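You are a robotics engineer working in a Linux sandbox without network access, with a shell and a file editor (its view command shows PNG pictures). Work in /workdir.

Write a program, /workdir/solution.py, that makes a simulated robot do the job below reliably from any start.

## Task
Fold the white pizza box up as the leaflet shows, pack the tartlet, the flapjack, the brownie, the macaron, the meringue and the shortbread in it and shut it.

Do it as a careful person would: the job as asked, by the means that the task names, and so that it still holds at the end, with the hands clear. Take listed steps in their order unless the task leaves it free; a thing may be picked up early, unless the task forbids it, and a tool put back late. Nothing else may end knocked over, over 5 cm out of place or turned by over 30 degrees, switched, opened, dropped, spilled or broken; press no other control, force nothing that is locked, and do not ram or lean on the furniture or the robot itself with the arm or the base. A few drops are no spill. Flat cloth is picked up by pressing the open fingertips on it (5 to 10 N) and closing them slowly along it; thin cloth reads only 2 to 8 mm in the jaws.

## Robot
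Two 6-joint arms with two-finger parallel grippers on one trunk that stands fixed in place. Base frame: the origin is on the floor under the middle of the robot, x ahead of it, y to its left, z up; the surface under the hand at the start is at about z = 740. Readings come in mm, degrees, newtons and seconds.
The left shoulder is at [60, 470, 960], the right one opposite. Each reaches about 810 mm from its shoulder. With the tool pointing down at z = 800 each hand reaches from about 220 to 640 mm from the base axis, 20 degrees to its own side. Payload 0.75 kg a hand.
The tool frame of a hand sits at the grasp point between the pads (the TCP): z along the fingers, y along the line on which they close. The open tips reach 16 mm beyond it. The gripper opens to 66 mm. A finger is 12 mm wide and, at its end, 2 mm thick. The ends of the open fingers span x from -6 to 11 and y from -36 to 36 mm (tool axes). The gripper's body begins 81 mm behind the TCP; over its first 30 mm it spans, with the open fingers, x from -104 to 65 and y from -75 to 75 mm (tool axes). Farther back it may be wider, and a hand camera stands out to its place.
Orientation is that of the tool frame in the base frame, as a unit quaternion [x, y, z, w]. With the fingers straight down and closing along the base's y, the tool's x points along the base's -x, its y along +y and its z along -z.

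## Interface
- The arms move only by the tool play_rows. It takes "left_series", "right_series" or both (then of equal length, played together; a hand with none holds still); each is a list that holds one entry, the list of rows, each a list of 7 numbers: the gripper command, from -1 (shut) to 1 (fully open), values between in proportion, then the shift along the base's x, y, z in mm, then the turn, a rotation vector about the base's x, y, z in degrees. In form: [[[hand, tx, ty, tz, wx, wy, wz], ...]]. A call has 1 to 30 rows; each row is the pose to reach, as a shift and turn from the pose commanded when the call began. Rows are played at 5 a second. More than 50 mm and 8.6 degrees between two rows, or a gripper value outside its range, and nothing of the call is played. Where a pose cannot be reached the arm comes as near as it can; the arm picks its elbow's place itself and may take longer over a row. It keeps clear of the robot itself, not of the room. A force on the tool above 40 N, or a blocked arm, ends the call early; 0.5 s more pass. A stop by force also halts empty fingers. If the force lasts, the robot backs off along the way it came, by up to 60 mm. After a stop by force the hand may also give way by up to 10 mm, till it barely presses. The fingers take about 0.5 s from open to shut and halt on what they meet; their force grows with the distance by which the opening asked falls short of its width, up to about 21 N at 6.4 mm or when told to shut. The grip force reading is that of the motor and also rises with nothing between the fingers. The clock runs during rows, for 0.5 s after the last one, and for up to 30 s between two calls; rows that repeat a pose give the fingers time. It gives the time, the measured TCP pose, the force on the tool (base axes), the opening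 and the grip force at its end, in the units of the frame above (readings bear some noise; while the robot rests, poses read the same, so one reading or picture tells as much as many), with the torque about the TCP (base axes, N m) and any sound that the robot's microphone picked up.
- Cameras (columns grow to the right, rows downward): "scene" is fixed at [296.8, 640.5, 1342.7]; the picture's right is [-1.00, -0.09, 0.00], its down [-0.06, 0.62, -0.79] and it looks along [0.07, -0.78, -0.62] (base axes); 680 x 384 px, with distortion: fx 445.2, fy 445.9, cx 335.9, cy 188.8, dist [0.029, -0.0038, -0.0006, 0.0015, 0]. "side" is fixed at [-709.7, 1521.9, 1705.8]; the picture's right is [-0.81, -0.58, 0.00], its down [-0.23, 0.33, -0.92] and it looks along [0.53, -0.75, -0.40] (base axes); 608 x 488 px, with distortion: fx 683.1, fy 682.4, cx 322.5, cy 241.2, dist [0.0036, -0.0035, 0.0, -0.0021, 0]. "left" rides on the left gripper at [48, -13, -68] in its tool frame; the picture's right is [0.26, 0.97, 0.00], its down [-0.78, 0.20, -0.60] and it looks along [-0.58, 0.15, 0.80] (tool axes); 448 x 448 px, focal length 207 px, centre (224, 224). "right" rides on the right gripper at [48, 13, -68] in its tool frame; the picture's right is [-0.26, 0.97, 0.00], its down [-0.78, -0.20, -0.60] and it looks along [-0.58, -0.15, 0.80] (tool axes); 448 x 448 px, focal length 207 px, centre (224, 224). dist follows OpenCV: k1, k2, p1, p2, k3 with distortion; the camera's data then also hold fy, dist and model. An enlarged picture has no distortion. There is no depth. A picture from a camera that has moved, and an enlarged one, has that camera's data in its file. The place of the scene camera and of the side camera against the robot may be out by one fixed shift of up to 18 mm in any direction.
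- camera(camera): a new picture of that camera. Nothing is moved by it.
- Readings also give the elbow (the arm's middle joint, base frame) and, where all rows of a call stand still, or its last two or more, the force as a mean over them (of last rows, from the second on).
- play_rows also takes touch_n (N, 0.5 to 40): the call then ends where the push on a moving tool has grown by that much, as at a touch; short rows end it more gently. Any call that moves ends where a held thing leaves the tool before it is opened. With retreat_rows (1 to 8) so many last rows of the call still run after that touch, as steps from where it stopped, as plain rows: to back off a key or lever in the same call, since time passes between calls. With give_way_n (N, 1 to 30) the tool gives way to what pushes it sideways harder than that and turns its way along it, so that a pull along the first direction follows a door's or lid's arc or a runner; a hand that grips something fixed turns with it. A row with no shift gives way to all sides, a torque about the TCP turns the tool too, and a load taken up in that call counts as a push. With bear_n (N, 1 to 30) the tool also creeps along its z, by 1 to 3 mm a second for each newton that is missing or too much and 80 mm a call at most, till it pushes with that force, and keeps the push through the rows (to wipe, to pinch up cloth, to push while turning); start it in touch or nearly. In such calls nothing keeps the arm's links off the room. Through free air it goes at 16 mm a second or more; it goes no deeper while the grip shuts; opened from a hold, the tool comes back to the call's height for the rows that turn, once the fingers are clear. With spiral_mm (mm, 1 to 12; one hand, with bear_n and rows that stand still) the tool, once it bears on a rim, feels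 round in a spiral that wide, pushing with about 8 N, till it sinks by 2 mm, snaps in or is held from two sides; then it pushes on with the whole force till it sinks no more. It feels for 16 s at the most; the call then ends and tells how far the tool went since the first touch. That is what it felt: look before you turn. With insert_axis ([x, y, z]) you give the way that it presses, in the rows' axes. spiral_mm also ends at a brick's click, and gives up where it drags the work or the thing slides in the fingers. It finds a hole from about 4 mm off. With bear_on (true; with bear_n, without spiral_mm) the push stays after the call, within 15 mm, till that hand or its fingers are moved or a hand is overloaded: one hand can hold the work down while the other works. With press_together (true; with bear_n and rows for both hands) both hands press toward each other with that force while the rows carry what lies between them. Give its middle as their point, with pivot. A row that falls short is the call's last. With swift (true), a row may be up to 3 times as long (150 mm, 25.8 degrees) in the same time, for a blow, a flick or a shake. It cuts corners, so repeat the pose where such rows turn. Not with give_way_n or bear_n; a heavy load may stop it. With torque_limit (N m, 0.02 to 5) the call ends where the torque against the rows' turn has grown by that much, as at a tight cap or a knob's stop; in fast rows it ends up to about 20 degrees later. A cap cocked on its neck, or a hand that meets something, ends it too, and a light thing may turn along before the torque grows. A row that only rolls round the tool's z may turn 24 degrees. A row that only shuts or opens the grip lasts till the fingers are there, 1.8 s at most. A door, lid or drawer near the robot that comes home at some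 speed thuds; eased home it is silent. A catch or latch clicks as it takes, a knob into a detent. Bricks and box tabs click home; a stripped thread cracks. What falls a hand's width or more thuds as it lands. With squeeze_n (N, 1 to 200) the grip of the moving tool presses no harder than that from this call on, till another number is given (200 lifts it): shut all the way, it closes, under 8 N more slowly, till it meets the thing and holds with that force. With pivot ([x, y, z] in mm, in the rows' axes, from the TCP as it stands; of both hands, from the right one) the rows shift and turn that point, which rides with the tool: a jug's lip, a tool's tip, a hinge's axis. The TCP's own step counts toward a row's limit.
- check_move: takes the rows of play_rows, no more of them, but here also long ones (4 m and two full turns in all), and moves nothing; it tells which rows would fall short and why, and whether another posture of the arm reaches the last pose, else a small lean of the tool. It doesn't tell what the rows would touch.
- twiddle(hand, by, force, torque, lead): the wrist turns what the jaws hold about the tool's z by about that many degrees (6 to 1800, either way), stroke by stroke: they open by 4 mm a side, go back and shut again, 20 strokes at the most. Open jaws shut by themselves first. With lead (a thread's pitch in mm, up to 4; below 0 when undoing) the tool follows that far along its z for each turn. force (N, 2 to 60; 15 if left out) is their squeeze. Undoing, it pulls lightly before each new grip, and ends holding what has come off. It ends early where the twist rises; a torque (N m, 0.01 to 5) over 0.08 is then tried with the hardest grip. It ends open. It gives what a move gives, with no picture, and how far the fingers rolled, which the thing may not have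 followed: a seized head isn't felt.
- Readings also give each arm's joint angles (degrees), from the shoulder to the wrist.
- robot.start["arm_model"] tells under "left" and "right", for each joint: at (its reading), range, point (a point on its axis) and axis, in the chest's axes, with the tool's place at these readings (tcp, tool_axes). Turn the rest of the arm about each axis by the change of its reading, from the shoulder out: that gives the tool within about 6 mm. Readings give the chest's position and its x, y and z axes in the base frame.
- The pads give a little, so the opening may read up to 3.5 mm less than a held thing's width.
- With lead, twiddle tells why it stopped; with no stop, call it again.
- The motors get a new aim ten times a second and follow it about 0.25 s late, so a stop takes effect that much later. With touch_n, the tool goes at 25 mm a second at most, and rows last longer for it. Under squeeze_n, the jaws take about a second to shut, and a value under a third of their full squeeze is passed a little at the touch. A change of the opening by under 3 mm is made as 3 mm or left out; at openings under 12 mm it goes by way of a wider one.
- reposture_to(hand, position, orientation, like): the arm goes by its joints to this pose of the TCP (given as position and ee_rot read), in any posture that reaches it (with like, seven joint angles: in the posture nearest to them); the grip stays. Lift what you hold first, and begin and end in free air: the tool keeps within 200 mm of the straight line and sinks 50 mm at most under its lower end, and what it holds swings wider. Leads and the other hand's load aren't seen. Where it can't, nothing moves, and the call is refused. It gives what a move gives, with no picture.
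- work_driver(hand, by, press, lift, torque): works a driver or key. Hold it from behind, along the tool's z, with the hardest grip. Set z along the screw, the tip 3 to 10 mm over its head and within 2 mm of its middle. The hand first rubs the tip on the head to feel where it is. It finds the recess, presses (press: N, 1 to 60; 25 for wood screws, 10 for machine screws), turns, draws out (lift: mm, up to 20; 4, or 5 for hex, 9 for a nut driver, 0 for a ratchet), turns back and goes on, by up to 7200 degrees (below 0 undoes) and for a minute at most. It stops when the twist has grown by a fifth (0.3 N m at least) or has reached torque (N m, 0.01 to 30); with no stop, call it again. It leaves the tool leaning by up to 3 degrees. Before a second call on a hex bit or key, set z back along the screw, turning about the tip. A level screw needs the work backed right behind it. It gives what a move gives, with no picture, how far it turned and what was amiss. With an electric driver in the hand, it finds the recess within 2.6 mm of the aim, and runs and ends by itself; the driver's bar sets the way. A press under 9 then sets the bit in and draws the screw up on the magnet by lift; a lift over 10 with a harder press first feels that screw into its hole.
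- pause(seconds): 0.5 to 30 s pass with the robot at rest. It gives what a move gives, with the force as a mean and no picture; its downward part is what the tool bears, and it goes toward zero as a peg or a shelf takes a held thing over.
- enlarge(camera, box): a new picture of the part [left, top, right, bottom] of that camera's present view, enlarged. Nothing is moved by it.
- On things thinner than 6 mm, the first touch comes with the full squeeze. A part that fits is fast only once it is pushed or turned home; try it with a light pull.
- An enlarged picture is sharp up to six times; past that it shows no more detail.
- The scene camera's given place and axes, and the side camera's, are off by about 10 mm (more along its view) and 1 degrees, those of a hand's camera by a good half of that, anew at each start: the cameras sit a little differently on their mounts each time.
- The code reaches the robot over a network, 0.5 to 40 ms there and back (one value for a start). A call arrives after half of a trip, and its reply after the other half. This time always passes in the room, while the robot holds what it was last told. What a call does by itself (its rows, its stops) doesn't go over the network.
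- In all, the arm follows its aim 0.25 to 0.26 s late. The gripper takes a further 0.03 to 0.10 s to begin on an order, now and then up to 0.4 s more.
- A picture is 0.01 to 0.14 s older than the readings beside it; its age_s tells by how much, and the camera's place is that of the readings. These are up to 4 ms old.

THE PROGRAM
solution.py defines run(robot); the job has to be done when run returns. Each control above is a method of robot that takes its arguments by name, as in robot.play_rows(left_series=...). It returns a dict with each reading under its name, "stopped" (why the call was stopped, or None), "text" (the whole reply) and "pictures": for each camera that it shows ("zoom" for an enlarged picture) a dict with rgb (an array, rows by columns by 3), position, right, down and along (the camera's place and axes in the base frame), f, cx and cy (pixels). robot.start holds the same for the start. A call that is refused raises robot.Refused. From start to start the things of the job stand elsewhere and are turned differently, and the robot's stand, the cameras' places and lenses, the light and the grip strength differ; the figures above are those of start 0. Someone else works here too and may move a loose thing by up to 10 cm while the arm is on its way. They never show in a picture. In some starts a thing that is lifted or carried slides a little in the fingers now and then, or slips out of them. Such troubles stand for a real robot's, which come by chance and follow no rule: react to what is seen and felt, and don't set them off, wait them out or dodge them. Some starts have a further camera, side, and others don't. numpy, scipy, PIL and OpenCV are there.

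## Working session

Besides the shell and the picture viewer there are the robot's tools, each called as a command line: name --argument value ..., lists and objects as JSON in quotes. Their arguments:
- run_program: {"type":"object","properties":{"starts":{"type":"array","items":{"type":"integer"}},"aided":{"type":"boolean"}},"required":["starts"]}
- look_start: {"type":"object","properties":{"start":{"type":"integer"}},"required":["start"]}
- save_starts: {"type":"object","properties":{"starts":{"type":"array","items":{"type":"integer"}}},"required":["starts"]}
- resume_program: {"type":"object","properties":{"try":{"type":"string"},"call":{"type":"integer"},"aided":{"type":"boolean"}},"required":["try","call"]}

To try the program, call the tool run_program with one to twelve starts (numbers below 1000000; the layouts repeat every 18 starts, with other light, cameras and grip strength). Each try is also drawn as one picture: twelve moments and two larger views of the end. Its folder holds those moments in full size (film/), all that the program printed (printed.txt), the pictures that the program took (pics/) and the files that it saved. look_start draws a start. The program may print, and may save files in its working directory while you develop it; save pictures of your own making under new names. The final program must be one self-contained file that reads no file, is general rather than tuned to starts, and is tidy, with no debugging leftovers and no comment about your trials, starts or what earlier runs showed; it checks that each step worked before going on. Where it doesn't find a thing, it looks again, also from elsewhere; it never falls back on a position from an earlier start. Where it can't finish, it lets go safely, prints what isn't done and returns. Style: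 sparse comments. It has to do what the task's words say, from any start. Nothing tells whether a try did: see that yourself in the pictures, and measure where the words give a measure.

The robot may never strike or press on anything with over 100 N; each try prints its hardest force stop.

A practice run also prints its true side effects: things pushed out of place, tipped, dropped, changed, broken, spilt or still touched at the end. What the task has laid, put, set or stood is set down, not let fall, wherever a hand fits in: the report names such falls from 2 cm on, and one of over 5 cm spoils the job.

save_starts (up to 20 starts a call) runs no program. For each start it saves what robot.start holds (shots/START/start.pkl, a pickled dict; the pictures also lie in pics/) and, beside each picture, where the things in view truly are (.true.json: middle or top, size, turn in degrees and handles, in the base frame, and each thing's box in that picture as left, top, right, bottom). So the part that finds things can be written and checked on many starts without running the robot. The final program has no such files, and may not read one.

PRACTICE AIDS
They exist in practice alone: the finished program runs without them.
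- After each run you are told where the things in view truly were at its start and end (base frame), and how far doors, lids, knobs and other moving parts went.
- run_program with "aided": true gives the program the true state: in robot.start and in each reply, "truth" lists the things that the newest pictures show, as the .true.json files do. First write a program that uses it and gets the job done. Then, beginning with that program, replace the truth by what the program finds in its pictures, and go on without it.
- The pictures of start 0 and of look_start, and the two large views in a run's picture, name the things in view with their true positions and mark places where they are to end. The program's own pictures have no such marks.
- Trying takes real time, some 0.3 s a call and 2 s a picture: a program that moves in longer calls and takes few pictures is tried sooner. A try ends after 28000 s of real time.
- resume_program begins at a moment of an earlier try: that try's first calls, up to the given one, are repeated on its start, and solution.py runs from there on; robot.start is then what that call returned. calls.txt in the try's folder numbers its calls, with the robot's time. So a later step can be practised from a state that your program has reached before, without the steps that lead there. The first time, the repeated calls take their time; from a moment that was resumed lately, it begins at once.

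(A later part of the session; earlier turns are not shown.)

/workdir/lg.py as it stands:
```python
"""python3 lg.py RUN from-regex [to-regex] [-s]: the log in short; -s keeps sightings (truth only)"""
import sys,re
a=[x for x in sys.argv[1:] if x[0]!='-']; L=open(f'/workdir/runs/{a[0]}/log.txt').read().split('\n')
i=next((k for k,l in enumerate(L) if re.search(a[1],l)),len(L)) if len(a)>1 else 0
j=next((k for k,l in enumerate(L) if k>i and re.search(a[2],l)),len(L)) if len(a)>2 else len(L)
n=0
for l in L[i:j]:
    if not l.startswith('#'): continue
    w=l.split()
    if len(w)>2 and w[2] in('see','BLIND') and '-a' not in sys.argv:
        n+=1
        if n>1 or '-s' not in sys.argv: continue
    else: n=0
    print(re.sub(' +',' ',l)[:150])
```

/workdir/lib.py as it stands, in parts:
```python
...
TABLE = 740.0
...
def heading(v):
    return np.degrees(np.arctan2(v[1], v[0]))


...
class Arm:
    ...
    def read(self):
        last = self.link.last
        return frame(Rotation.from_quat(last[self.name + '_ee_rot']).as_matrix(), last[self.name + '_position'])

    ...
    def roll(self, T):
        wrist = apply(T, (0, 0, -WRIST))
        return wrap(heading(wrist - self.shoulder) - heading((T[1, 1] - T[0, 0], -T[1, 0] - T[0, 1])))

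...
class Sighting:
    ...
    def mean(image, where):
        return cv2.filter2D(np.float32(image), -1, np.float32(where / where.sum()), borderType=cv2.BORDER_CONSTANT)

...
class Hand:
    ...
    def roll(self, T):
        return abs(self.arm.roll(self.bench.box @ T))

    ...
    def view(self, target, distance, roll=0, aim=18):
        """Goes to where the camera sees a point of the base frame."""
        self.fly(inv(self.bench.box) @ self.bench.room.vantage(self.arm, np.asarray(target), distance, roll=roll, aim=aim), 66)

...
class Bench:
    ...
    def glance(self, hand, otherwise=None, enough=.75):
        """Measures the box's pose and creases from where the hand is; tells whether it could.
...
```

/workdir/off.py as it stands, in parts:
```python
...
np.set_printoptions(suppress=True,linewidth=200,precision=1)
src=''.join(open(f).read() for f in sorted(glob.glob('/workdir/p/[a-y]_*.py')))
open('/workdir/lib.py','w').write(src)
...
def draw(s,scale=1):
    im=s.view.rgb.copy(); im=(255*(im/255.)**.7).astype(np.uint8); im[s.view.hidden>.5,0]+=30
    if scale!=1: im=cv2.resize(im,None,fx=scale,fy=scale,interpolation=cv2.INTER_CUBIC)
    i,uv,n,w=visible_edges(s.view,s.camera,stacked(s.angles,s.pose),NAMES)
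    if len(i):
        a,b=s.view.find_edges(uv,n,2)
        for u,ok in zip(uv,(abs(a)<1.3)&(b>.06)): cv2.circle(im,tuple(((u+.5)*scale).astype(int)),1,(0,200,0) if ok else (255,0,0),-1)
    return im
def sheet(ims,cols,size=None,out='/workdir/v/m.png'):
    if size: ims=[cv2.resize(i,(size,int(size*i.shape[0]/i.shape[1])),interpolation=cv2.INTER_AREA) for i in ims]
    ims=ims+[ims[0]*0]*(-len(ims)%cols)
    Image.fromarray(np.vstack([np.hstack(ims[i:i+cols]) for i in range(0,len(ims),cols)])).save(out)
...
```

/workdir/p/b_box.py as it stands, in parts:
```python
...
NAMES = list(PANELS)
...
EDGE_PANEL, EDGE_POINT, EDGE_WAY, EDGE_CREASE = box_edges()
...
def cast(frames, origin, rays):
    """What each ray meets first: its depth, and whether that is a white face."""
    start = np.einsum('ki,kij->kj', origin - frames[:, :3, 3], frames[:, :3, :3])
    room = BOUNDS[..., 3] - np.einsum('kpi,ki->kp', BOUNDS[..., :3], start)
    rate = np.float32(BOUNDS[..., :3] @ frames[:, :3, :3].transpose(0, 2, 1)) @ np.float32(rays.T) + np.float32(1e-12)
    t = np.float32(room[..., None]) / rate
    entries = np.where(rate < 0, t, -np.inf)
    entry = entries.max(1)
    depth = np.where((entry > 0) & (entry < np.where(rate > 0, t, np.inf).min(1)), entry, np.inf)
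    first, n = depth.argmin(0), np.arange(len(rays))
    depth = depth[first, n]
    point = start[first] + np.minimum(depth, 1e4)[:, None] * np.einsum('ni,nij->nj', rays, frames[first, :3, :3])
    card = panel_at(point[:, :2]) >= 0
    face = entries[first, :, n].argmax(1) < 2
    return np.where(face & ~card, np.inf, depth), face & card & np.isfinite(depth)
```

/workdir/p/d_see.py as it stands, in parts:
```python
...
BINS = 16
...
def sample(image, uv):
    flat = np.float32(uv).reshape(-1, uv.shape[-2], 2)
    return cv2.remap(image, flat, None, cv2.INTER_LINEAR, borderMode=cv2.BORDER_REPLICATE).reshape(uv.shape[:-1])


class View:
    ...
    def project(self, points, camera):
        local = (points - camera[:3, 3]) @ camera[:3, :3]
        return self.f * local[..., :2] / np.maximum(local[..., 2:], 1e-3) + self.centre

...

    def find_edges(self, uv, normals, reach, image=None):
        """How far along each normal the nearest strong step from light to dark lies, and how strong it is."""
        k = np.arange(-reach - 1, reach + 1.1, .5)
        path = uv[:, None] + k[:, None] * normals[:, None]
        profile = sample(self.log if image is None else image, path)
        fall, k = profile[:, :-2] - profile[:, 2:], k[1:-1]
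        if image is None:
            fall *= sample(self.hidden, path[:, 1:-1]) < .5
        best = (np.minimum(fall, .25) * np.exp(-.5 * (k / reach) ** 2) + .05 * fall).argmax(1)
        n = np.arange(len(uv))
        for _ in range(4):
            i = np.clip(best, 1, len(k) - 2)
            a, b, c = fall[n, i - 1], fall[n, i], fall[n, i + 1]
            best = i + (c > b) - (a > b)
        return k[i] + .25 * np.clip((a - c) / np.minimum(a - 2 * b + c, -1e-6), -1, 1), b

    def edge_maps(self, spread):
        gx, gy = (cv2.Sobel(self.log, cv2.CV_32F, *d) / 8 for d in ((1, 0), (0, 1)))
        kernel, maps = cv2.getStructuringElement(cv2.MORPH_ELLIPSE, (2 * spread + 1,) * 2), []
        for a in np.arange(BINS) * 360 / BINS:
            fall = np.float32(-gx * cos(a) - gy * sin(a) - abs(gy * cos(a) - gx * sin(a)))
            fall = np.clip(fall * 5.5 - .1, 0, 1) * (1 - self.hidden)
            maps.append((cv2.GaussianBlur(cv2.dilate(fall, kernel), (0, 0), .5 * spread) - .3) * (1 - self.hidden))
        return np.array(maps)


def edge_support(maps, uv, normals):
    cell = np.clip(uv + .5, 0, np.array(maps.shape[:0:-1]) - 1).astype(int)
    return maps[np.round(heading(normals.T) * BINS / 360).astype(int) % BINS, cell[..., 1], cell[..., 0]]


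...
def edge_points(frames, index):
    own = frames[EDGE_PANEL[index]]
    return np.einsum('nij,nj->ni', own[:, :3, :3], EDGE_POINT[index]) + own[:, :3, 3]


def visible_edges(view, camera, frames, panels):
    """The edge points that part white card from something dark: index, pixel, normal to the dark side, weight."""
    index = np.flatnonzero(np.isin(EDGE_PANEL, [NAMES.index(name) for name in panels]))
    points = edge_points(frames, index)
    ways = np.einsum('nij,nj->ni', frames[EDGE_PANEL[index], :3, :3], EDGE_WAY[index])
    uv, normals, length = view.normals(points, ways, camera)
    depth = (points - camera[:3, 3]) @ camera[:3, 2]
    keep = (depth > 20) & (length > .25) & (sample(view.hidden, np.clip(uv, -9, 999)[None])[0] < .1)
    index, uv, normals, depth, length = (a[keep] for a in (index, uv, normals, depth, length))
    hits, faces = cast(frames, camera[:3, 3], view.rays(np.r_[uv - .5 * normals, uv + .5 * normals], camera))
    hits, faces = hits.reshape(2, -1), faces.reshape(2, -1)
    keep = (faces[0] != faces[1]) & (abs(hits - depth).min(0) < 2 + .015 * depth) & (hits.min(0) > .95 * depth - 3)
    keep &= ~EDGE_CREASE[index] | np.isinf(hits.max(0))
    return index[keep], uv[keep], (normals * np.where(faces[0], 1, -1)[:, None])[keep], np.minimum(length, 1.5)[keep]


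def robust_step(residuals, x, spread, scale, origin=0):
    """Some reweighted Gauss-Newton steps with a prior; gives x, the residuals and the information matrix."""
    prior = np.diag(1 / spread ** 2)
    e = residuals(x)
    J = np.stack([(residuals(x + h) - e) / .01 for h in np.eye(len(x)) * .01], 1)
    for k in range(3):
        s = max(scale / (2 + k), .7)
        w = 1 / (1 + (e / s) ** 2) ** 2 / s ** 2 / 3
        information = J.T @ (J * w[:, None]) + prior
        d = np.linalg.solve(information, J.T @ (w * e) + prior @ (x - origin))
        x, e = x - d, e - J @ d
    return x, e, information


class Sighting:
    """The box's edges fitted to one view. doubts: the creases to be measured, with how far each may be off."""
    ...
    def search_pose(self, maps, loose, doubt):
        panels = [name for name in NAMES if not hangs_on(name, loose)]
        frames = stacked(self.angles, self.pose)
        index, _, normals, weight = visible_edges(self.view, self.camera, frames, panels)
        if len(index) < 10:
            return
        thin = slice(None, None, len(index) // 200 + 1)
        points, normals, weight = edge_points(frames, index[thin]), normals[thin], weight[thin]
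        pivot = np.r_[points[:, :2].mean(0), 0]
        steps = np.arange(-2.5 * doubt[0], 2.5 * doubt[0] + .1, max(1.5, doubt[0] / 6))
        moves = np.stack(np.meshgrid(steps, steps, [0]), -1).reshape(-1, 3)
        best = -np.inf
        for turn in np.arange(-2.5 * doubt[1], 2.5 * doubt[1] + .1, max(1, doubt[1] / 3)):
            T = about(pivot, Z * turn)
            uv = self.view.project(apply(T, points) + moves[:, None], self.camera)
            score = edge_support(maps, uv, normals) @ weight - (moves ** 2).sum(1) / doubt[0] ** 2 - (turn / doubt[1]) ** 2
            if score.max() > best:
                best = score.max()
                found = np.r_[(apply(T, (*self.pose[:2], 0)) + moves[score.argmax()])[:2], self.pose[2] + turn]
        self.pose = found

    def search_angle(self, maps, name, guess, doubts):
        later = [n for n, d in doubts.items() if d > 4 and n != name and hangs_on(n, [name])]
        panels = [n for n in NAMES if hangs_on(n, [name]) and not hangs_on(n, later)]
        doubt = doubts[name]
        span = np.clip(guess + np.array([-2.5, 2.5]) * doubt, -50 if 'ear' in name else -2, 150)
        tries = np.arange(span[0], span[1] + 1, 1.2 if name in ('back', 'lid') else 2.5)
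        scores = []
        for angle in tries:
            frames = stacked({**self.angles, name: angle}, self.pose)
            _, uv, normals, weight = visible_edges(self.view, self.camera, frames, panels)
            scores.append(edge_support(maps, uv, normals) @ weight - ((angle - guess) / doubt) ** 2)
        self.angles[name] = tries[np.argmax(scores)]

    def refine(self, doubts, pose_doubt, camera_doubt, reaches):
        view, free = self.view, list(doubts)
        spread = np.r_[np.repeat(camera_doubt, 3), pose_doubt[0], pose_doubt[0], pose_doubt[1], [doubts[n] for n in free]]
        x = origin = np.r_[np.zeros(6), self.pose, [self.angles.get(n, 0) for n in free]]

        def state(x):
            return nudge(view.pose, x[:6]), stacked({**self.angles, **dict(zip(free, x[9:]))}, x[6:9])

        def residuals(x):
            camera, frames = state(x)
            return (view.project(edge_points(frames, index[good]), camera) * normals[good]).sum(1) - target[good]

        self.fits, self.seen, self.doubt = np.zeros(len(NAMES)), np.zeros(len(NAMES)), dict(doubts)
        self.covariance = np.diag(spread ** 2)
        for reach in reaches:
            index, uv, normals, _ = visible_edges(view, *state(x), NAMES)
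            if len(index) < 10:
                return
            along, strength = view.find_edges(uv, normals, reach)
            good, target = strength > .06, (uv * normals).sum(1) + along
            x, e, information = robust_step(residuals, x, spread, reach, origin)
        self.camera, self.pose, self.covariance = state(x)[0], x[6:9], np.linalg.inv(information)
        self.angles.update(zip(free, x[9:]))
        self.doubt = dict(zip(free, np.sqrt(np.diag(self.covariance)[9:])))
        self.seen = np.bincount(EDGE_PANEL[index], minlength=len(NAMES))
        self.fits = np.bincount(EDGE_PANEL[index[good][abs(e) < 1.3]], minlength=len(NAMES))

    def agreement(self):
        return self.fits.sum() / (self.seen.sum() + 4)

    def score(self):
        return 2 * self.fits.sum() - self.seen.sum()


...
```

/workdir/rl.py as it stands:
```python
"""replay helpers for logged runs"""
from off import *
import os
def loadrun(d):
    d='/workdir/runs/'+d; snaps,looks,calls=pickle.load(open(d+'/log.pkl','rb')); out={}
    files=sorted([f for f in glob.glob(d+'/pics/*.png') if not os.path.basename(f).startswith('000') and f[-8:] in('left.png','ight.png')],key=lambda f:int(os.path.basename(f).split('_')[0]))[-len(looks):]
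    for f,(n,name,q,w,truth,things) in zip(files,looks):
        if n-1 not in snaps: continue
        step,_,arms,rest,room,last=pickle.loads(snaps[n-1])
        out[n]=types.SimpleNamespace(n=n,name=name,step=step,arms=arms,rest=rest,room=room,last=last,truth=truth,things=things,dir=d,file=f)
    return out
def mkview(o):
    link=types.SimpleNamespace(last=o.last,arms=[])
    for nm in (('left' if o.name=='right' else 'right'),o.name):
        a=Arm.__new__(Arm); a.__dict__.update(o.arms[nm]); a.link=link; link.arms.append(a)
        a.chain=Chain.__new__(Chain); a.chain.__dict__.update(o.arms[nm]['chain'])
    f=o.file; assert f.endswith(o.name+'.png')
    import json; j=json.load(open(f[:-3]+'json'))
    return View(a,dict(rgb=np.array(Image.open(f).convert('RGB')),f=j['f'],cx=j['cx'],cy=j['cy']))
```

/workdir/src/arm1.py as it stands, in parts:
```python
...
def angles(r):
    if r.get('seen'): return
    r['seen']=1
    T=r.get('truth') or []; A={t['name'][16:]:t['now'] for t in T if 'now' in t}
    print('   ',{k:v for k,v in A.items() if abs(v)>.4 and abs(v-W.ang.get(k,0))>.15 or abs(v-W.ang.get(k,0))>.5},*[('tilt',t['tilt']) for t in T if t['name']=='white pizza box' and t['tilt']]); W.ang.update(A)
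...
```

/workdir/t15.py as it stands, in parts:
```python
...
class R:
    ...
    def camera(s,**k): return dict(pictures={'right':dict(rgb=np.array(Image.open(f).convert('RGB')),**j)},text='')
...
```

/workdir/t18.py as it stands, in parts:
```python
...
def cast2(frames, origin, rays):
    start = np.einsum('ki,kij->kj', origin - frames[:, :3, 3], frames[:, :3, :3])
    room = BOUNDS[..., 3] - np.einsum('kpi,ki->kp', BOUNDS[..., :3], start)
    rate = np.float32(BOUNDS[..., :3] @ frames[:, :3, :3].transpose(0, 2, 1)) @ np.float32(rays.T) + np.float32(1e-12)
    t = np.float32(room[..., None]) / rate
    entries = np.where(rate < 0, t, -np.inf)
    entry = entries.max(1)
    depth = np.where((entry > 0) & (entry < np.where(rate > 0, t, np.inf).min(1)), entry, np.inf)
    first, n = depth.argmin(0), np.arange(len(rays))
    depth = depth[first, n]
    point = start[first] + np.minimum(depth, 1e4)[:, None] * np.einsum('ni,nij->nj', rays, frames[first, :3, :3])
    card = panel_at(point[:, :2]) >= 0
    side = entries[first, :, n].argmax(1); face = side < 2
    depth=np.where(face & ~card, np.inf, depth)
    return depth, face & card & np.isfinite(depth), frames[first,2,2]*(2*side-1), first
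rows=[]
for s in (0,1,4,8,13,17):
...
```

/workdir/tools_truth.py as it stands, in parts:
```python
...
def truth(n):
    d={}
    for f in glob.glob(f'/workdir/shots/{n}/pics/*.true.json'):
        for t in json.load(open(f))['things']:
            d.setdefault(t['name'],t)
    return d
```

```bash
cd /workdir && python3 - <<'E'
import re
s=open('p/b_box.py').read()
s=s.replace('''    """What each ray meets first: its depth, and whether that is a white face."""''','''    """What each ray meets first: its depth, whether that is a white face, and how much that face looks up."""''')
s=s.replace('''    face = entries[first, :, n].argmax(1) < 2
    return np.where(face & ~card, np.inf, depth), face & card & np.isfinite(depth)
''','''    side = entries[first, :, n].argmax(1)
    face = (side < 2) & np.isfinite(depth)
    return np.where(face & ~card, np.inf, depth), face & card, frames[first, 2, 2] * (2 * side - 1)
''')
open('p/b_box.py','w').write(s)
s=open('p/d_see.py').read()
s=s.replace('''    def find_edges(self, uv, normals, reach, image=None):
        """How far along each normal the nearest strong step from light to dark lies, and how strong it is."""''','''    def find_edges(self, uv, normals, reach, image=None, either=False):
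        """How far along each normal the nearest strong step from light to dark (or either way) lies, and its strength."""''')
s=s.replace('''        fall, k = profile[:, :-2] - profile[:, 2:], k[1:-1]
''','''        fall, k = profile[:, :-2] - profile[:, 2:], k[1:-1]
        fall = np.where(np.reshape(either, (-1, 1)), abs(fall), fall)
''')
s=s.replace('''        return np.array(maps)


def edge_support(maps, uv, normals):
    cell = np.clip(uv + .5, 0, np.array(maps.shape[:0:-1]) - 1).astype(int)
    return maps[np.round(heading(normals.T) * BINS / 360).astype(int) % BINS, cell[..., 1], cell[..., 0]]
''','''        return np.r_[maps, np.maximum(maps, np.roll(maps, BINS // 2, 0))]


def edge_support(maps, uv, normals, either):
    cell = np.clip(uv + .5, 0, np.array(maps.shape[:0:-1]) - 1).astype(int)
    way = np.round(heading(normals.T) * BINS / 360).astype(int) % BINS
    return maps[way + BINS * either, cell[..., 1], cell[..., 0]]
''')
a=s.index('def visible_edges'); b=s.index('def robust_step')
s=s[:a]+'''def visible_edges(view, camera, frames, panels):
    """The edge points that should show: index, pixel, normal away from the white face, whether the far side
    may also be the lighter one, and how surely they show (most against the table, least against other card)."""
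    index = np.flatnonzero(np.isin(EDGE_PANEL, [NAMES.index(name) for name in panels]))
    points = edge_points(frames, index)
    ways = np.einsum('nij,nj->ni', frames[EDGE_PANEL[index], :3, :3], EDGE_WAY[index])
    uv, normals, length = view.normals(points, ways, camera)
    depth = (points - camera[:3, 3]) @ camera[:3, 2]
    keep = (depth > 20) & (length > .25) & (sample(view.hidden, np.clip(uv, -9, 999)[None])[0] < .1)
    index, uv, normals, depth, length, low = (a[keep] for a in (index, uv, normals, depth, length, points[:, 2] < TABLE + 60))
    rays = view.rays(np.concatenate([uv + k * normals for k in (-.5, .5, -1.5, 1.5)]), camera)
    hits, faces, up = (a.reshape(4, -1) for a in cast(frames, camera[:3, 3], rays))
    hits = np.minimum(hits, 1e4)
    own, n = np.int8(faces[1] & (~faces[0] | (hits[1] < hits[0]))), np.arange(len(index))
    jump = abs(hits[0] - hits[1]) > 8
    keep = faces[own, n] & (jump | ~faces[1 - own, n] & ~EDGE_CREASE[index])
    keep &= (abs(hits[:2] - depth).min(0) < 2 + .015 * depth) & (hits[:2].min(0) > .95 * depth - 3)
    on_card, on_table = faces[3 - own, n], hits[3 - own, n] == 1e4
    keep &= ~EDGE_CREASE[index] | on_card | on_table
    either = on_card | on_table & ~(low & (up[own, n] > .8))
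    trust = np.where(on_table, 1, np.where(on_card, .3, .55)) * np.minimum(length, 1)
    return index[keep], uv[keep], (normals * (1 - 2 * own)[:, None])[keep], either[keep], trust[keep]


'''+s[b:]
s=s.replace('''        index, _, normals, weight = visible_edges(self.view, self.camera, frames, panels)''','''        index, _, normals, either, trust = visible_edges(self.view, self.camera, frames, panels)''')
s=s.replace('''        points, normals, weight = edge_points(frames, index[thin]), normals[thin], weight[thin]''','''        points, normals, either, trust = edge_points(frames, index[thin]), normals[thin], either[thin], trust[thin]''')
s=s.replace('''            score = edge_support(maps, uv, normals) @ weight - (moves ** 2).sum(1) / doubt[0] ** 2 - (turn / doubt[1]) ** 2''',
'''            score = edge_support(maps, uv, normals, either) @ trust
            score -= (moves ** 2).sum(1) / doubt[0] ** 2 + (turn / doubt[1]) ** 2''')
s=s.replace('''            _, uv, normals, weight = visible_edges(self.view, self.camera, frames, panels)
            scores.append(edge_support(maps, uv, normals) @ weight - ((angle - guess) / doubt) ** 2)''','''            _, *edges, trust = visible_edges(self.view, self.camera, frames, panels)
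            scores.append(edge_support(maps, *edges) @ trust - ((angle - guess) / doubt) ** 2)''')
s=s.replace('''            return (view.project(edge_points(frames, index[good]), camera) * normals[good]).sum(1) - target[good]
''','''            return (((view.project(edge_points(frames, index), camera) * normals).sum(1) - target) * weight)[good]
''')
s=s.replace('''            index, uv, normals, _ = visible_edges(view, *state(x), NAMES)''','''            index, uv, normals, either, trust = visible_edges(view, *state(x), NAMES)''')
s=s.replace('''            along, strength = view.find_edges(uv, normals, reach)
            good, target = strength > .06, (uv * normals).sum(1) + along
''','''            along, strength = view.find_edges(uv, normals, reach, either=either)
            good, target, weight = strength > .045, (uv * normals).sum(1) + along, np.sqrt(trust)
''')
s=s.replace('''        self.seen = np.bincount(EDGE_PANEL[index], minlength=len(NAMES))
        self.fits = np.bincount(EDGE_PANEL[index[good][abs(e) < 1.3]], minlength=len(NAMES))
''','''        good[good] = abs(e) < 1.3 * weight[good]
        self.seen, self.fits = (np.bincount(EDGE_PANEL[index], share, len(NAMES)) for share in (trust, trust * good))
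''')
open('p/d_see.py','w').write(s)
s=open('off.py').read()
s=s.replace("i,uv,n,w=visible_edges","i,uv,n,ei,w=visible_edges").replace("s.view.find_edges(uv,n,2)","s.view.find_edges(uv,n,2,either=ei)").replace("(b>.06)","(b>.045)")
open('off.py','w').write(s)
E
cat > t20.py <<'E'
"""replay logged glances with the logged priors: errors of the measured creases"""
from rl import *
from multiprocessing import Pool
def one(a):
    o=a; v=mkview(o); b=Bench.__new__(Bench); b.__dict__.update(o.rest); b.doubts=dict(b.doubts); d0=dict(b.doubts)
    hand=types.SimpleNamespace(arm=types.SimpleNamespace(look=lambda:v,goal=None))
    S=[]; old=Sighting.__init__
    def f(self,*a,**k): old(self,*a,**k); S.append(self)
    Sighting.__init__=f; t=time.time(); ok=b.glance(hand); Sighting.__init__=old
    s=max(S,key=lambda s:(s.angles is b.angles,s.score()))
    return o.dir[-7:],o.n,o.step,ok,s.agreement(),s.seen.sum(),len(S),time.time()-t,{n:(s.angles[n],o.truth.get(n,np.nan),s.doubt[n]) for n in d0 if d0[n]>2},s.pose
if __name__=='__main__':
    run=sys.argv[1]; steps=eval(sys.argv[2]); L=[]
    for d in sorted(glob.glob(f'runs/{run}*')):
        L+=[o for o in loadrun(d[5:]).values() if o.step in steps]
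    res=Pool(2).map(one,L); pickle.dump(res,open('v/res.pkl','wb'))
    ag=np.array([r[4] for r in res]); print(len(res),'agreement pct',np.percentile(ag,(0,5,25,50,75))*100,'time %.2f'%np.mean([r[7] for r in res]))
    err=np.array([a-t for r in res for a,t,d in r[8].values() if d<3 and t==t]); print('err',np.percentile(err,(1,5,25,50,75,95,99)))
    for r in res:
        bad={n:np.round(x).tolist() for n,x in r[8].items() if abs(x[0]-x[1])>4.5}
        if bad or r[4]<.8: print(r[0],r[1],r[2],'%.2f/%d x%d'%r[4:7],bad)
E
time OMP_NUM_THREADS=1 python3 t20.py 088 "(1,2,4,5)" | cut -c1-160 | head -70
```

```text
222 agreement pct [61.3 71.1 88.3 92.2 94.4] time 0.28
err [-2.9 -1.5 -0.2  0.7  1.6  8.9 26. ]
_start0 150 1 0.87/75 x1 {'near back ear': [-5.0, 1.0, 8.0]}
_start0 164 1 0.88/105 x1 {'near front ear': [-3.0, -26.0, 2.0], 'near back ear': [-5.0, -26.0, 8.0]}
_start0 167 1 0.94/106 x1 {'near back ear': [-5.0, -26.0, 8.0]}
_start0 187 1 0.94/115 x1 {'near back ear': [-5.0, -26.0, 8.0]}
_start0 201 1 0.94/107 x1 {'near back ear': [-5.0, -26.0, 8.0]}
_start0 215 1 0.95/133 x1 {'near back ear': [-5.0, -26.0, 8.0]}
_start0 234 1 0.95/137 x3 {'near back ear': [-5.0, -26.0, 8.0]}
_start0 244 1 0.95/138 x1 {'near back ear': [-5.0, -26.0, 8.0]}
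_start0 259 1 0.91/69 x1 {'near back ear': [-5.0, -26.0, 8.0]}
_start0 274 1 0.92/49 x1 {'near back ear': [-5.0, -26.0, 8.0]}
_start0 288 1 0.84/84 x3 {'near back ear': [-5.0, -26.0, 8.0], 'far wall': [96.0, 86.0, 1.0], 'far back ear': [-3.0, -11.0, 8.0]}
_start0 292 2 0.90/171 x1 {'near back ear': [-5.0, -26.0, 8.0], 'far back ear': [-5.0, -11.0, 8.0]}
_start0 303 2 0.88/183 x1 {'near back ear': [-5.0, -26.0, 8.0], 'far back ear': [-5.0, -11.0, 8.0]}
_start0 314 2 0.88/179 x1 {'near back ear': [-5.0, -26.0, 8.0], 'far back ear': [-5.0, -11.0, 8.0]}
_start0 317 2 0.95/80 x1 {'near back ear': [-5.0, -26.0, 8.0], 'far back ear': [-5.0, -11.0, 8.0]}
_start0 328 2 0.94/72 x1 {'near back ear': [-5.0, -26.0, 8.0], 'far back ear': [2.0, -11.0, 4.0]}
_start0 339 2 0.94/80 x1 {'near back ear': [-5.0, -26.0, 8.0], 'far back ear': [-5.0, -11.0, 8.0]}
_start0 342 2 0.95/82 x1 {'near back ear': [-5.0, -26.0, 8.0]}
_start0 353 2 0.93/69 x1 {'near back ear': [-5.0, -26.0, 8.0]}
_start0 364 2 0.92/66 x1 {'near back ear': [-5.0, -26.0, 8.0]}
_start0 367 2 0.93/131 x1 {'near back ear': [-2.0, -26.0, 1.0]}
_start0 597 4 0.90/75 x1 {'inner': [109.0, 100.0, 2.0]}
_start0 608 4 0.88/79 x1 {'inner': [109.0, 100.0, 2.0]}
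_start0 618 4 0.90/153 x1 {'inner': [109.0, 100.0, 2.0]}
_start0 629 4 0.87/171 x1 {'inner': [109.0, 100.0, 2.0]}
_start0 632 4 0.92/138 x1 {'inner': [109.0, 100.0, 2.0]}
_start0 650 4 0.95/162 x1 {'inner': [109.0, 100.0, 2.0], 'far wing': [7.0, 0.0, 4.0]}
_start0 662 4 0.93/165 x1 {'inner': [109.0, 100.0, 2.0]}
_start0 674 4 0.92/154 x1 {'inner': [109.0, 100.0, 2.0], 'far wing': [6.0, 0.0, 5.0]}
_start0 686 4 0.93/165 x1 {'inner': [109.0, 100.0, 2.0], 'far wing': [7.0, 0.0, 5.0]}
_start0 714 4 0.96/152 x1 {'far wing': [11.0, 2.0, 4.0]}
_start0 726 4 0.94/146 x1 {'far wing': [12.0, 6.0, 4.0]}
_start0 976 5 0.85/126 x2 {'back': [10.0, -0.0, 3.0], 'lid': [-3.0, 6.0, 4.0]}
_start0 991 5 0.61/248 x3 {'back': [36.0, -0.0, 3.0], 'lid': [18.0, 12.0, 4.0]}
_start0 994 5 0.82/131 x3 {'back': [40.0, -0.0, 3.0]}
_start0 997 5 0.70/152 x3 {'back': [41.0, -0.0, 3.0]}
_start0 1000 5 0.83/176 x3 {'back': [39.0, -0.0, 3.0]}
_start1 159 1 0.89/51 x1 {'far front ear': [5.0, -5.0, 3.0]}
_start1 231 1 0.85/67 x1 {'near back ear': [-5.0, 1.0, 8.0]}
_start1 247 1 0.86/101 x1 {'near back ear': [-5.0, -12.0, 8.0]}
_start1 251 2 0.79/212 x3 {'near back ear': [-5.0, -12.0, 8.0]}
_start1 262 2 0.87/169 x1 {'near back ear': [-5.0, -12.0, 8.0]}
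_start1 273 2 0.87/170 x1 {'near back ear': [-5.0, -12.0, 8.0]}
_start1 276 2 0.75/69 x3 {'near back ear': [-5.0, -12.0, 8.0]}
_start1 287 2 0.75/69 x3 {'near back ear': [-5.0, -12.0, 8.0]}
_start1 297 2 0.75/67 x3 {'near back ear': [-5.0, -12.0, 8.0]}
_start1 308 2 0.78/77 x3 {'near back ear': [-5.0, -12.0, 8.0]}
_start1 311 2 0.93/69 x1 {'near back ear': [-5.0, -12.0, 8.0]}
_start1 322 2 0.89/61 x1 {'near back ear': [-5.0, -12.0, 8.0]}
_start1 333 2 0.91/66 x1 {'near back ear': [-5.0, -12.0, 8.0]}
start13 245 1 0.78/92 x3 {'near back ear': [-5.0, -10.0, 8.0]}
start13 249 2 0.93/146 x1 {'near back ear': [-5.0, -10.0, 8.0]}
start13 260 2 0.94/163 x1 {'near back ear': [-5.0, -10.0, 8.0]}
start13 271 2 0.95/173 x1 {'near back ear': [-5.0, -10.0, 8.0]}
start13 281 2 0.94/67 x1 {'near back ear': [-5.0, -10.0, 8.0]}
start13 291 2 0.91/80 x1 {'near back ear': [-5.0, -10.0, 8.0]}
start13 302 2 0.86/84 x1 {'near back ear': [-5.0, -10.0, 8.0]}
start13 305 2 0.94/73 x1 {'near back ear': [-5.0, -10.0, 8.0]}
start13 316 2 0.92/66 x1 {'near back ear': [-5.0, -10.0, 8.0]}
start13 326 2 0.93/69 x1 {'near back ear': [-5.0, -10.0, 8.0]}
start13 329 2 0.89/133 x1 {'near back ear': [1.0, -10.0, 1.0]}
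start17 149 1 0.89/71 x1 {'near front ear': [3.0, -10.0, 3.0], 'near back ear': [-5.0, -10.0, 8.0]}
start17 158 1 0.95/115 x1 {'near back ear': [-5.0, -10.0, 8.0]}
start17 178 1 0.96/140 x1 {'near back ear': [-5.0, -10.0, 8.0]}
start17 195 1 0.95/135 x1 {'near back ear': [-5.0, -10.0, 8.0]}
start17 209 1 0.93/73 x1 {'near back ear': [-5.0, -10.0, 8.0]}
start17 223 1 0.92/55 x1 {'near back ear': [-5.0, -10.0, 8.0]}
start17 237 1 0.89/61 x1 {'near back ear': [-5.0, -10.0, 8.0]}
real	0m36.618s
user	1m3.655s
sys	0m3.391s
```

```bash
cd /workdir && python3 - <<'E'
s=open('t20.py').read()
a=s.index("    err=np.array")
s=s[:a]+'''    for kind in ('wall','ear','wing','flap'):
        err=np.array([a-t for r in res for n,(a,t,d) in r[8].items() if d<3 and t==t and n.endswith(kind) and t>20])
        if len(err): print(kind,len(err),np.percentile(err,(0,5,25,50,75,95,100)))
    for r in res:
        bad={n:np.round(x).tolist() for n,x in r[8].items() if abs(x[0]-x[1])>4.5 and x[2]<3 and x[1]>10 and n not in('inner',)}
        if bad or r[4]<.72: print(r[0],r[1],r[2],'%.2f/%d x%d'%r[4:7],bad)
'''
open('t20.py','w').write(s)
s=open('off.py').read()
s=s.replace("glob.glob('/workdir/p/[a-y]_*.py')","glob.glob('/workdir/'+__import__('os').environ.get('P','p')+'/[a-y]_*.py')")
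open('off.py','w').write(s)
E
export OMP_NUM_THREADS=1; P=p_old2 python3 t20.py 088 "(1,2,4)" | cut -c1-160 | head -30;  python3 t20.py 088 "(1,2,4)" | cut -c1-160 | head -30
```

```text
216 agreement pct [68.4 72.1 88.6 92.7 95.2] time 0.24
wall 49 [-1.6 -1.4 -0.7 -0.4  0.1  1.  13.4]
ear 58 [-0.4  0.   0.5  1.2  2.1  3.4  7.6]
wing 6 [-0.5 -0.4  0.1  0.8  1.   3.   3.6]
flap 4 [-4.2 -4.  -3.4 -3.  -2.5 -1.8 -1.6]
_start0 378 2 0.89/233 x1 {'near back ear': [41.0, 33.0, 1.0]}
start17 321 2 0.69/197 x3 {}
start17 339 2 0.72/210 x3 {}
start17 351 2 0.71/199 x3 {}
start17 365 2 0.70/228 x3 {}
start17 371 2 0.71/224 x3 {'near back ear': [46.0, 38.0, 1.0]}
start17 377 2 0.69/235 x3 {}
start17 383 2 0.70/230 x3 {}
start17 389 2 0.71/229 x3 {}
start17 401 2 0.72/228 x3 {}
start17 407 2 0.70/229 x3 {}
start17 421 2 0.68/246 x3 {}
_start4 290 1 0.87/87 x1 {'far wall': [92.0, 78.0, 1.0]}
216 agreement pct [64.8 71.3 88.9 92.3 94.5] time 0.26
wall 49 [-2.2 -1.3 -0.8 -0.4  0.3  6.9 21.2]
ear 62 [-0.2  0.1  0.7  1.3  1.6  2.5  4.5]
wing 6 [-0.3 -0.3 -0.1  0.5  0.6  2.3  2.8]
flap 4 [-3.6 -3.5 -3.4 -2.9 -2.2 -1.7 -1.5]
_start0 288 1 0.84/84 x3 {'far wall': [96.0, 86.0, 1.0]}
start17 315 2 0.65/163 x3 {}
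start17 327 2 0.72/142 x3 {}
start17 333 2 0.72/135 x3 {}
start17 339 2 0.71/137 x3 {}
start17 351 2 0.70/137 x3 {}
start17 365 2 0.71/150 x3 {}
start17 371 2 0.70/154 x3 {}
start17 377 2 0.68/163 x3 {}
start17 383 2 0.71/153 x3 {}
start17 389 2 0.71/154 x3 {}
start17 395 2 0.68/164 x3 {}
start17 401 2 0.71/152 x3 {}
start17 407 2 0.71/155 x3 {}
start17 421 2 0.71/170 x3 {}
_start4 290 1 0.76/119 x3 {'far wall': [99.0, 78.0, 0.0]}
_start8 158 1 0.76/69 x3 {'far wall': [95.0, 86.0, 1.0]}
```

```bash
cd /workdir && cat > ov2.py <<'E'
"""python3 ov2.py RUN:CALL ... : left the glance's result with the logged prior, right the true angles"""
from rl import *
ims=[]; runs={}
def replay(o,v,otherwise=None):
    b=Bench.__new__(Bench); b.__dict__.update(o.rest); b.doubts=dict(b.doubts)
    hand=types.SimpleNamespace(arm=types.SimpleNamespace(look=lambda:v,goal=None))
    S=[]; old=Sighting.__init__
    def f(self,*a,**k): old(self,*a,**k); S.append(self)
    Sighting.__init__=f; ok=b.glance(hand,otherwise); Sighting.__init__=old
    return max(S,key=lambda s:(s.angles is b.angles,s.score())),S
if __name__=='__main__':
  for a in sys.argv[1:]:
    d,n=a.split(':'); R=runs.get(d) or loadrun(d); runs[d]=R; o=R[min(R,key=lambda k:abs(k-int(n)))]; v=mkview(o)
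    s,S=replay(o,v); ims.append(draw(s,1.3))
    print(a,[(round(x.agreement(),2),round(x.score())) for x in S],{n:(round(o.rest['angles'][n]),round(s.angles[n]),round(o.truth.get(n,0))) for n,x in o.rest['doubts'].items() if x>2})
    s=Sighting(v,o.rest['pose'],{**o.rest['angles'],**o.truth},{},(6,2)); print('  true %.2f'%s.agreement(),round(s.score()),{n:(int(f),int(c)) for n,f,c in zip(NAMES,s.fits,s.seen) if c>5 and f<.8*c})
    ims.append(draw(s,1.3))
  sheet(ims,2)
E
python3 ov2.py 088_start4:290 088_start8:158 088_start17:351
```

```text
088_start4:290 [(np.float64(0.7), 27), (np.float64(0.76), 69), (np.float64(0.92), 49)] {'near back ear': (-5, -5, -9), 'far wall': (88, 99, 78), 'far front ear': (-5, 0, -1), 'far back ear': (-5, -5, -1)}
  true 0.90 49 {}
088_start8:158 [(np.float64(0.76), 42), (np.float64(0.74), 45), (np.float64(0.74), 45)] {'far wall': (92, 95, 86), 'far front ear': (-5, -1, -8), 'far back ear': (-5, -7, -8)}
  true 0.90 48 {}
088_start17:351 [(np.float64(0.69), 59), (np.float64(0.65), 55), (np.float64(0.7), 60)] {'near back ear': (-11, -9, -10)}
  true 0.70 60 {'flap': (4, 12), 'near wing': (27, 48)}
```

View /workdir/v/m.png

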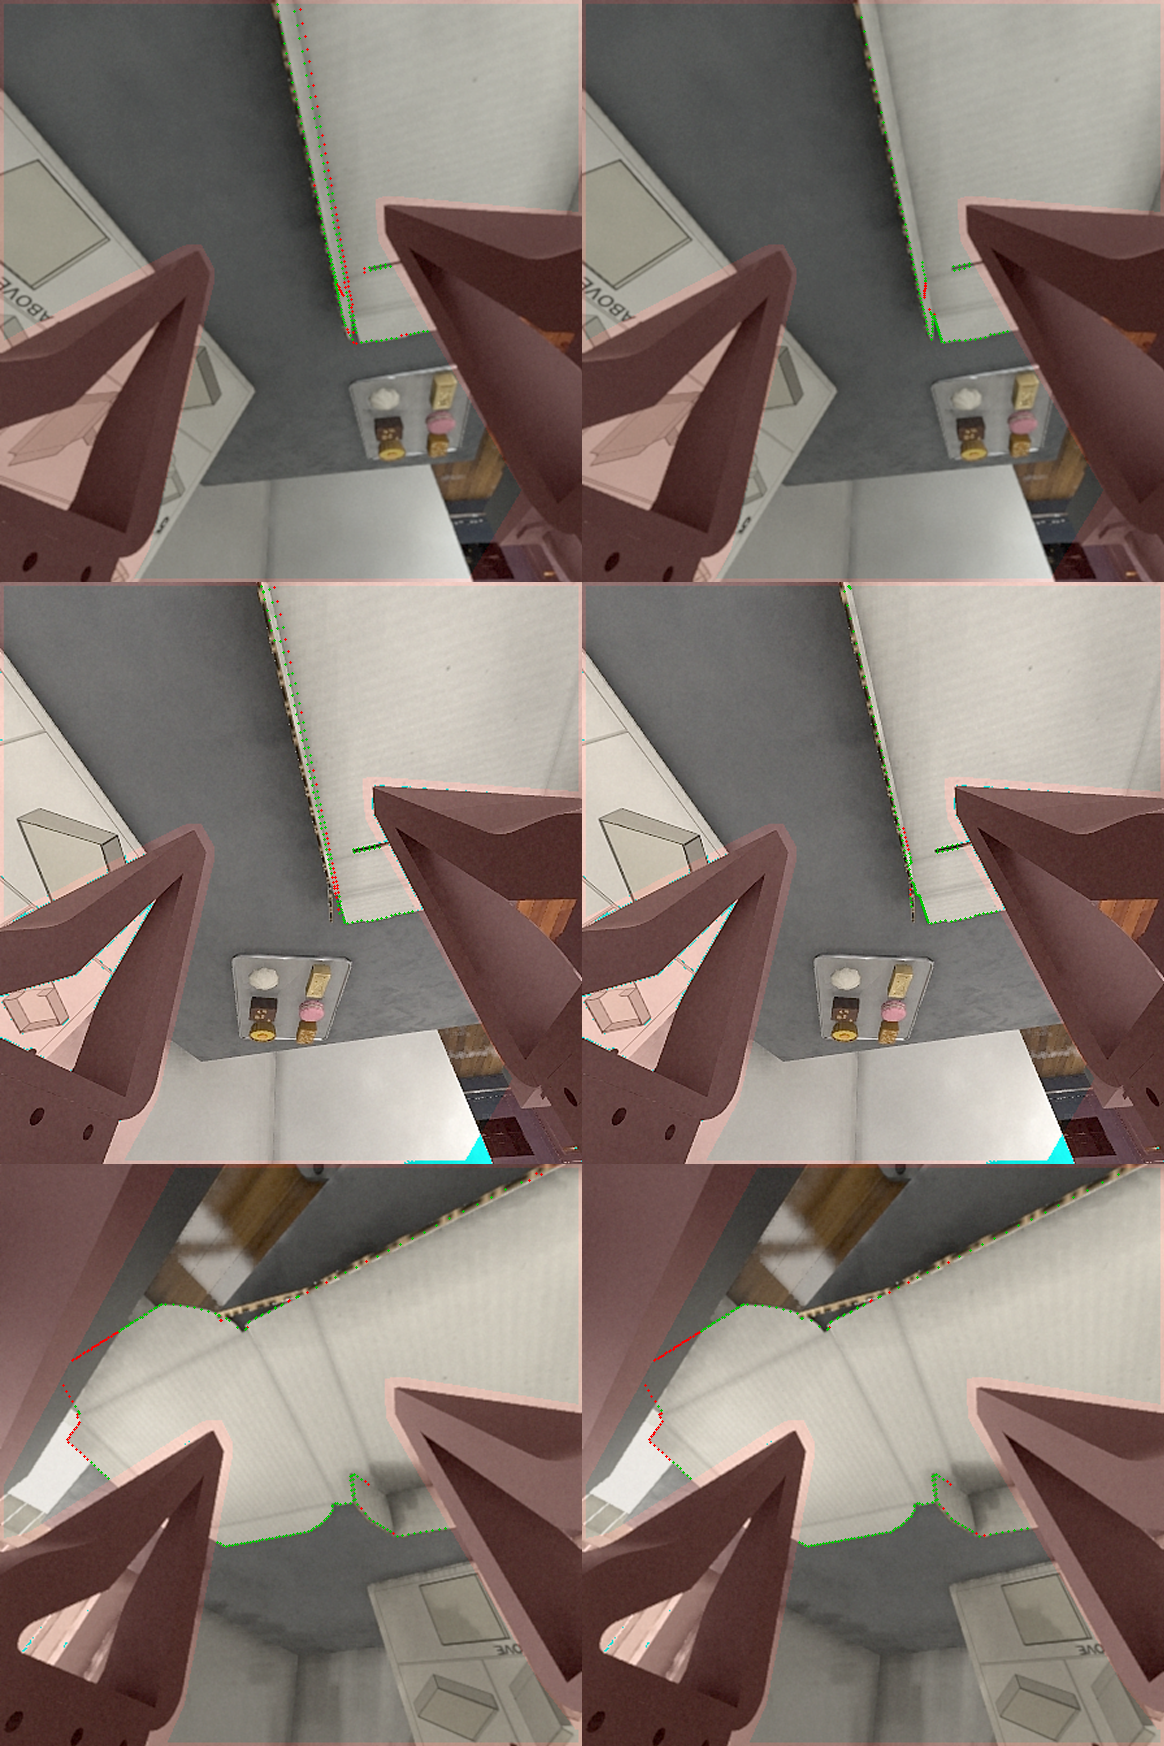

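```bash
cd /workdir && python3 lg.py 088_start0 '== crease' '== pack' -a | sed 's/inner [0-9]*([0-9]*)?*//' | cut -c1-140
```

```text
#592 819s == crease the wings and the flap
#597 828s see r 347 -147 163 d3 0.91/112 nfea 86(90) ffea 81(90) 
#608 846s see r 349 -143 163 d5 0.86/105 nfea 86(90) ffea 81(90) fbea 87(86) 
#608 846s MOVE [ 349. -143. 163.] -> [ 420. -140. 162.8] grip [103. 0. 30.]
#618 860s see r 417 -140 162 d3 0.88/233 nfea 86(90) ffea 81(90) 
#629 879s see r 419 -138 161 d3 0.91/241 nwa 84(89) nfea 86(90) nbea 86(83) ffea 81(90) 
#632 883s see r 419 -136 161 d1 0.82/275* nwa 84(89) nfea 86(90) nbea 86(83) ffea 81(90) 
#636 888s feel far wing level 0.7 skew 0.2
#645 899s bite far wing tilt 15 w 6.4 x -23.2 extra 8
#650 905s see r 426 -139 162 d8 0.88/289 nwa 84(89) nfea 86(90) nbea 86(83) ffea 81(90)  fwi 12(0)?
#657 915s bite far wing tilt 23 w 0.0 x -22.5 extra 4
#662 922s see r 432 -141 162 d7 0.86/294 nwa 84(89) nfea 86(90) nbea 86(83) ffea 81(90)  fwi 6(0)?
#669 932s bite far wing tilt 23 w 0.0 x -18.5 extra 2
#674 939s see r 439 -144 162 d7 0.86/287 nwa 84(89) nfea 86(90) nbea 86(83) ffea 81(90)  fwi 7(0)?
#681 949s bite far wing tilt 23 w 0.0 x -16.7 extra 3
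#686 956s see r 445 -146 162 d6 0.91/249* nwa 84(89)? nfea 86(90)? nbea 86(83)? ffea 78(90)?  fwi 8(0)?
#693 966s bite far wing tilt 23 w 0.0 x -17.5 extra 4
#698 973s see r 450 -148 163 d6 0.93/264 nwa 84(89) nfea 86(90) nbea 86(83) ffea 78(90)  fwi 5(0)?
#709 986s bite far wing tilt 15 w 21.1 x -29.1 extra 3
#714 993s see r 449 -147 162 d2 0.94/266 nwa 84(89) nfea 86(90) nbea 86(83) ffea 78(90) fwi 11(2)?
#721 1003s bite far wing tilt 23 w 0.6 x -14.4 extra 9
#726 1010s see r 455 -148 161 d6 0.93/249 nwa 84(89) nfea 86(90) nbea 86(83) ffea 78(90) fwi 12(6)?
#735 1024s bite far wing tilt 48 w 36.2 x -20.9 extra 4
#740 1031s see r 453 -143 159 d6 0.89/236 nwa 84(89) nfea 86(90) nbea 86(83) ffea 78(90) fwi 31(28)
#750 1046s bite far wing tilt 48 w 2.9 x -14.1 extra 2
#755 1053s see r 452 -142 158 d2 0.92/227 nwa 84(89) nfea 86(90) nbea 86(83) ffea 78(90) fwi 71(69)
#766 1073s overbend far wing top 168 168
#769 1076s see r 451 -141 158 d1 0.85/278 nwa 84(89) nfea 86(90) nbea 86(83) ffea 78(90) fwi 98(98)
#772 1079s see r 453 -142 158 d2 0.93/87 nwa 84(89) nfea 86(90) nbea 86(83) ffea 78(90)
#777 1084s feel flap level 0.4 skew 0.3
#790 1101s bite flap tilt 25 w 0.0 x 1.1 extra 13
#795 1108s see r 456 -135 158 d8 0.94/105 nwa 84(89) nfea 86(90) nbea 86(83) ffea 78(90) flap 8(9)?
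#805 1122s bite flap tilt 38 w 36.8 x -8.1 extra 1
#810 1129s see r 459 -124 158 d11 0.95/94 nwa 84(89) nfea 86(90) nbea 86(82) ffea 78(90) flap 18(20)?
#820 1143s bite flap tilt 38 w 34.2 x -7.9 extra 3
#825 1150s see r 464 -116 158 d9 0.95/75 nwa 84(89) nfea 86(90) nbea 86(82) ffea 78(90) flap 29(30)
#834 1164s bite flap tilt 38 w 2.6 x -0.9 extra 0
#839 1172s see r 464 -117 158 d1 0.92/74 nwa 84(89) nfea 86(90) nbea 86(82) ffea 78(90) flap 65(68)
#849 1190s overbend flap top 128 128
#852 1192s see r 464 -116 158 d1 0.92/70 nwa 84(89) nfea 86(90) nbea 86(82) ffea 78(90) flap 70(74)
#862 1210s overbend flap top 135 135
#865 1213s see r 464 -116 158 d1 0.92/72 nwa 84(89) nfea 86(90) nbea 86(82) ffea 78(90) flap 78(81)
#865 1213s MOVE [ 464. -116. 158.] -> [ 440. -100. 180.] grip [103. 0. 30.]
#875 1227s see r 441 -105 178 d6 0.87/349* nfea 86(90)? ffea 72(90)? fbea 89(86) front 95(90)
#879 1233s feel near wing level 0.5 skew -0.0
#888 1243s bite near wing tilt 15 w 18.9 x -4.9 extra 13
#893 1249s see r 442 -106 178 d1 0.89/401 nfea 86(90) ffea 72(90) fbea 89(86) front 94(90) nwi 4(1)?
#907 1268s bite near wing tilt 25 w 45.4 x -14.5 extra 5
#912 1274s see r 445 -105 179 d3 0.87/392 nfea 86(90) ffea 72(90) front 95(90) nwi 16(15)
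#921 1289s bite near wing tilt 48 w 35.8 x -14.3 extra 4
#926 1296s see r 450 -104 180 d5 0.88/380 nfea 86(90) ffea 72(90) front 94(90) nwi 33(32)
#936 1310s bite near wing tilt 48 w 9.3 x -4.9 extra 4
#941 1317s see r 450 -105 180 d2 0.83/366* nfea 86(90) ffea 72(90) front 94(90) nwi 67(66)
#949 1334s STOP stopped in row 5 (right hand): the held thing left the tool; the commanded pose is now the
#956 1342s see r 463 -102 181 d13 0.87/439 nfea 86(90) ffea 72(90) front 94(90) nwi 95(95)
#956 1342s == raise the back wall and the lid
#960 1346s see r 462 -102 181 d1 0.89/110* nfea 86(90)? ffea 72(90)? front 94(90)? flap 92(81)
#973 1372s lift_by_flap 
#976 1375s see r 463 -102 181 d1 0.85/302* nfea 86(90)? ffea 71(90)?  back 12(-0)? lid -5(6)?
#984 1402s push_upright 
#991 1413s BLIND l 464 -104 181 d2 0.52/361* nfea 86(90) ffea 71(90)  nwi 98(95) back 33(-0)? lid 6(12)?
#994 1417s BLIND l 463 -104 181 d1 0.56/268* nfea 86(90) ffea 71(90)  back 40(-0)? lid 11(12)?
#997 1422s BLIND l 464 -105 181 d2 0.53/302* nfea 86(90) ffea 72(90)  back 38(-0)? lid -1(12)?
#1000 1428s see l 464 -103 181 d1 0.75/308* nfea 81(90) ffea 81(90) rim 60(78)?  back 38(-0) lid 13(12)?
```

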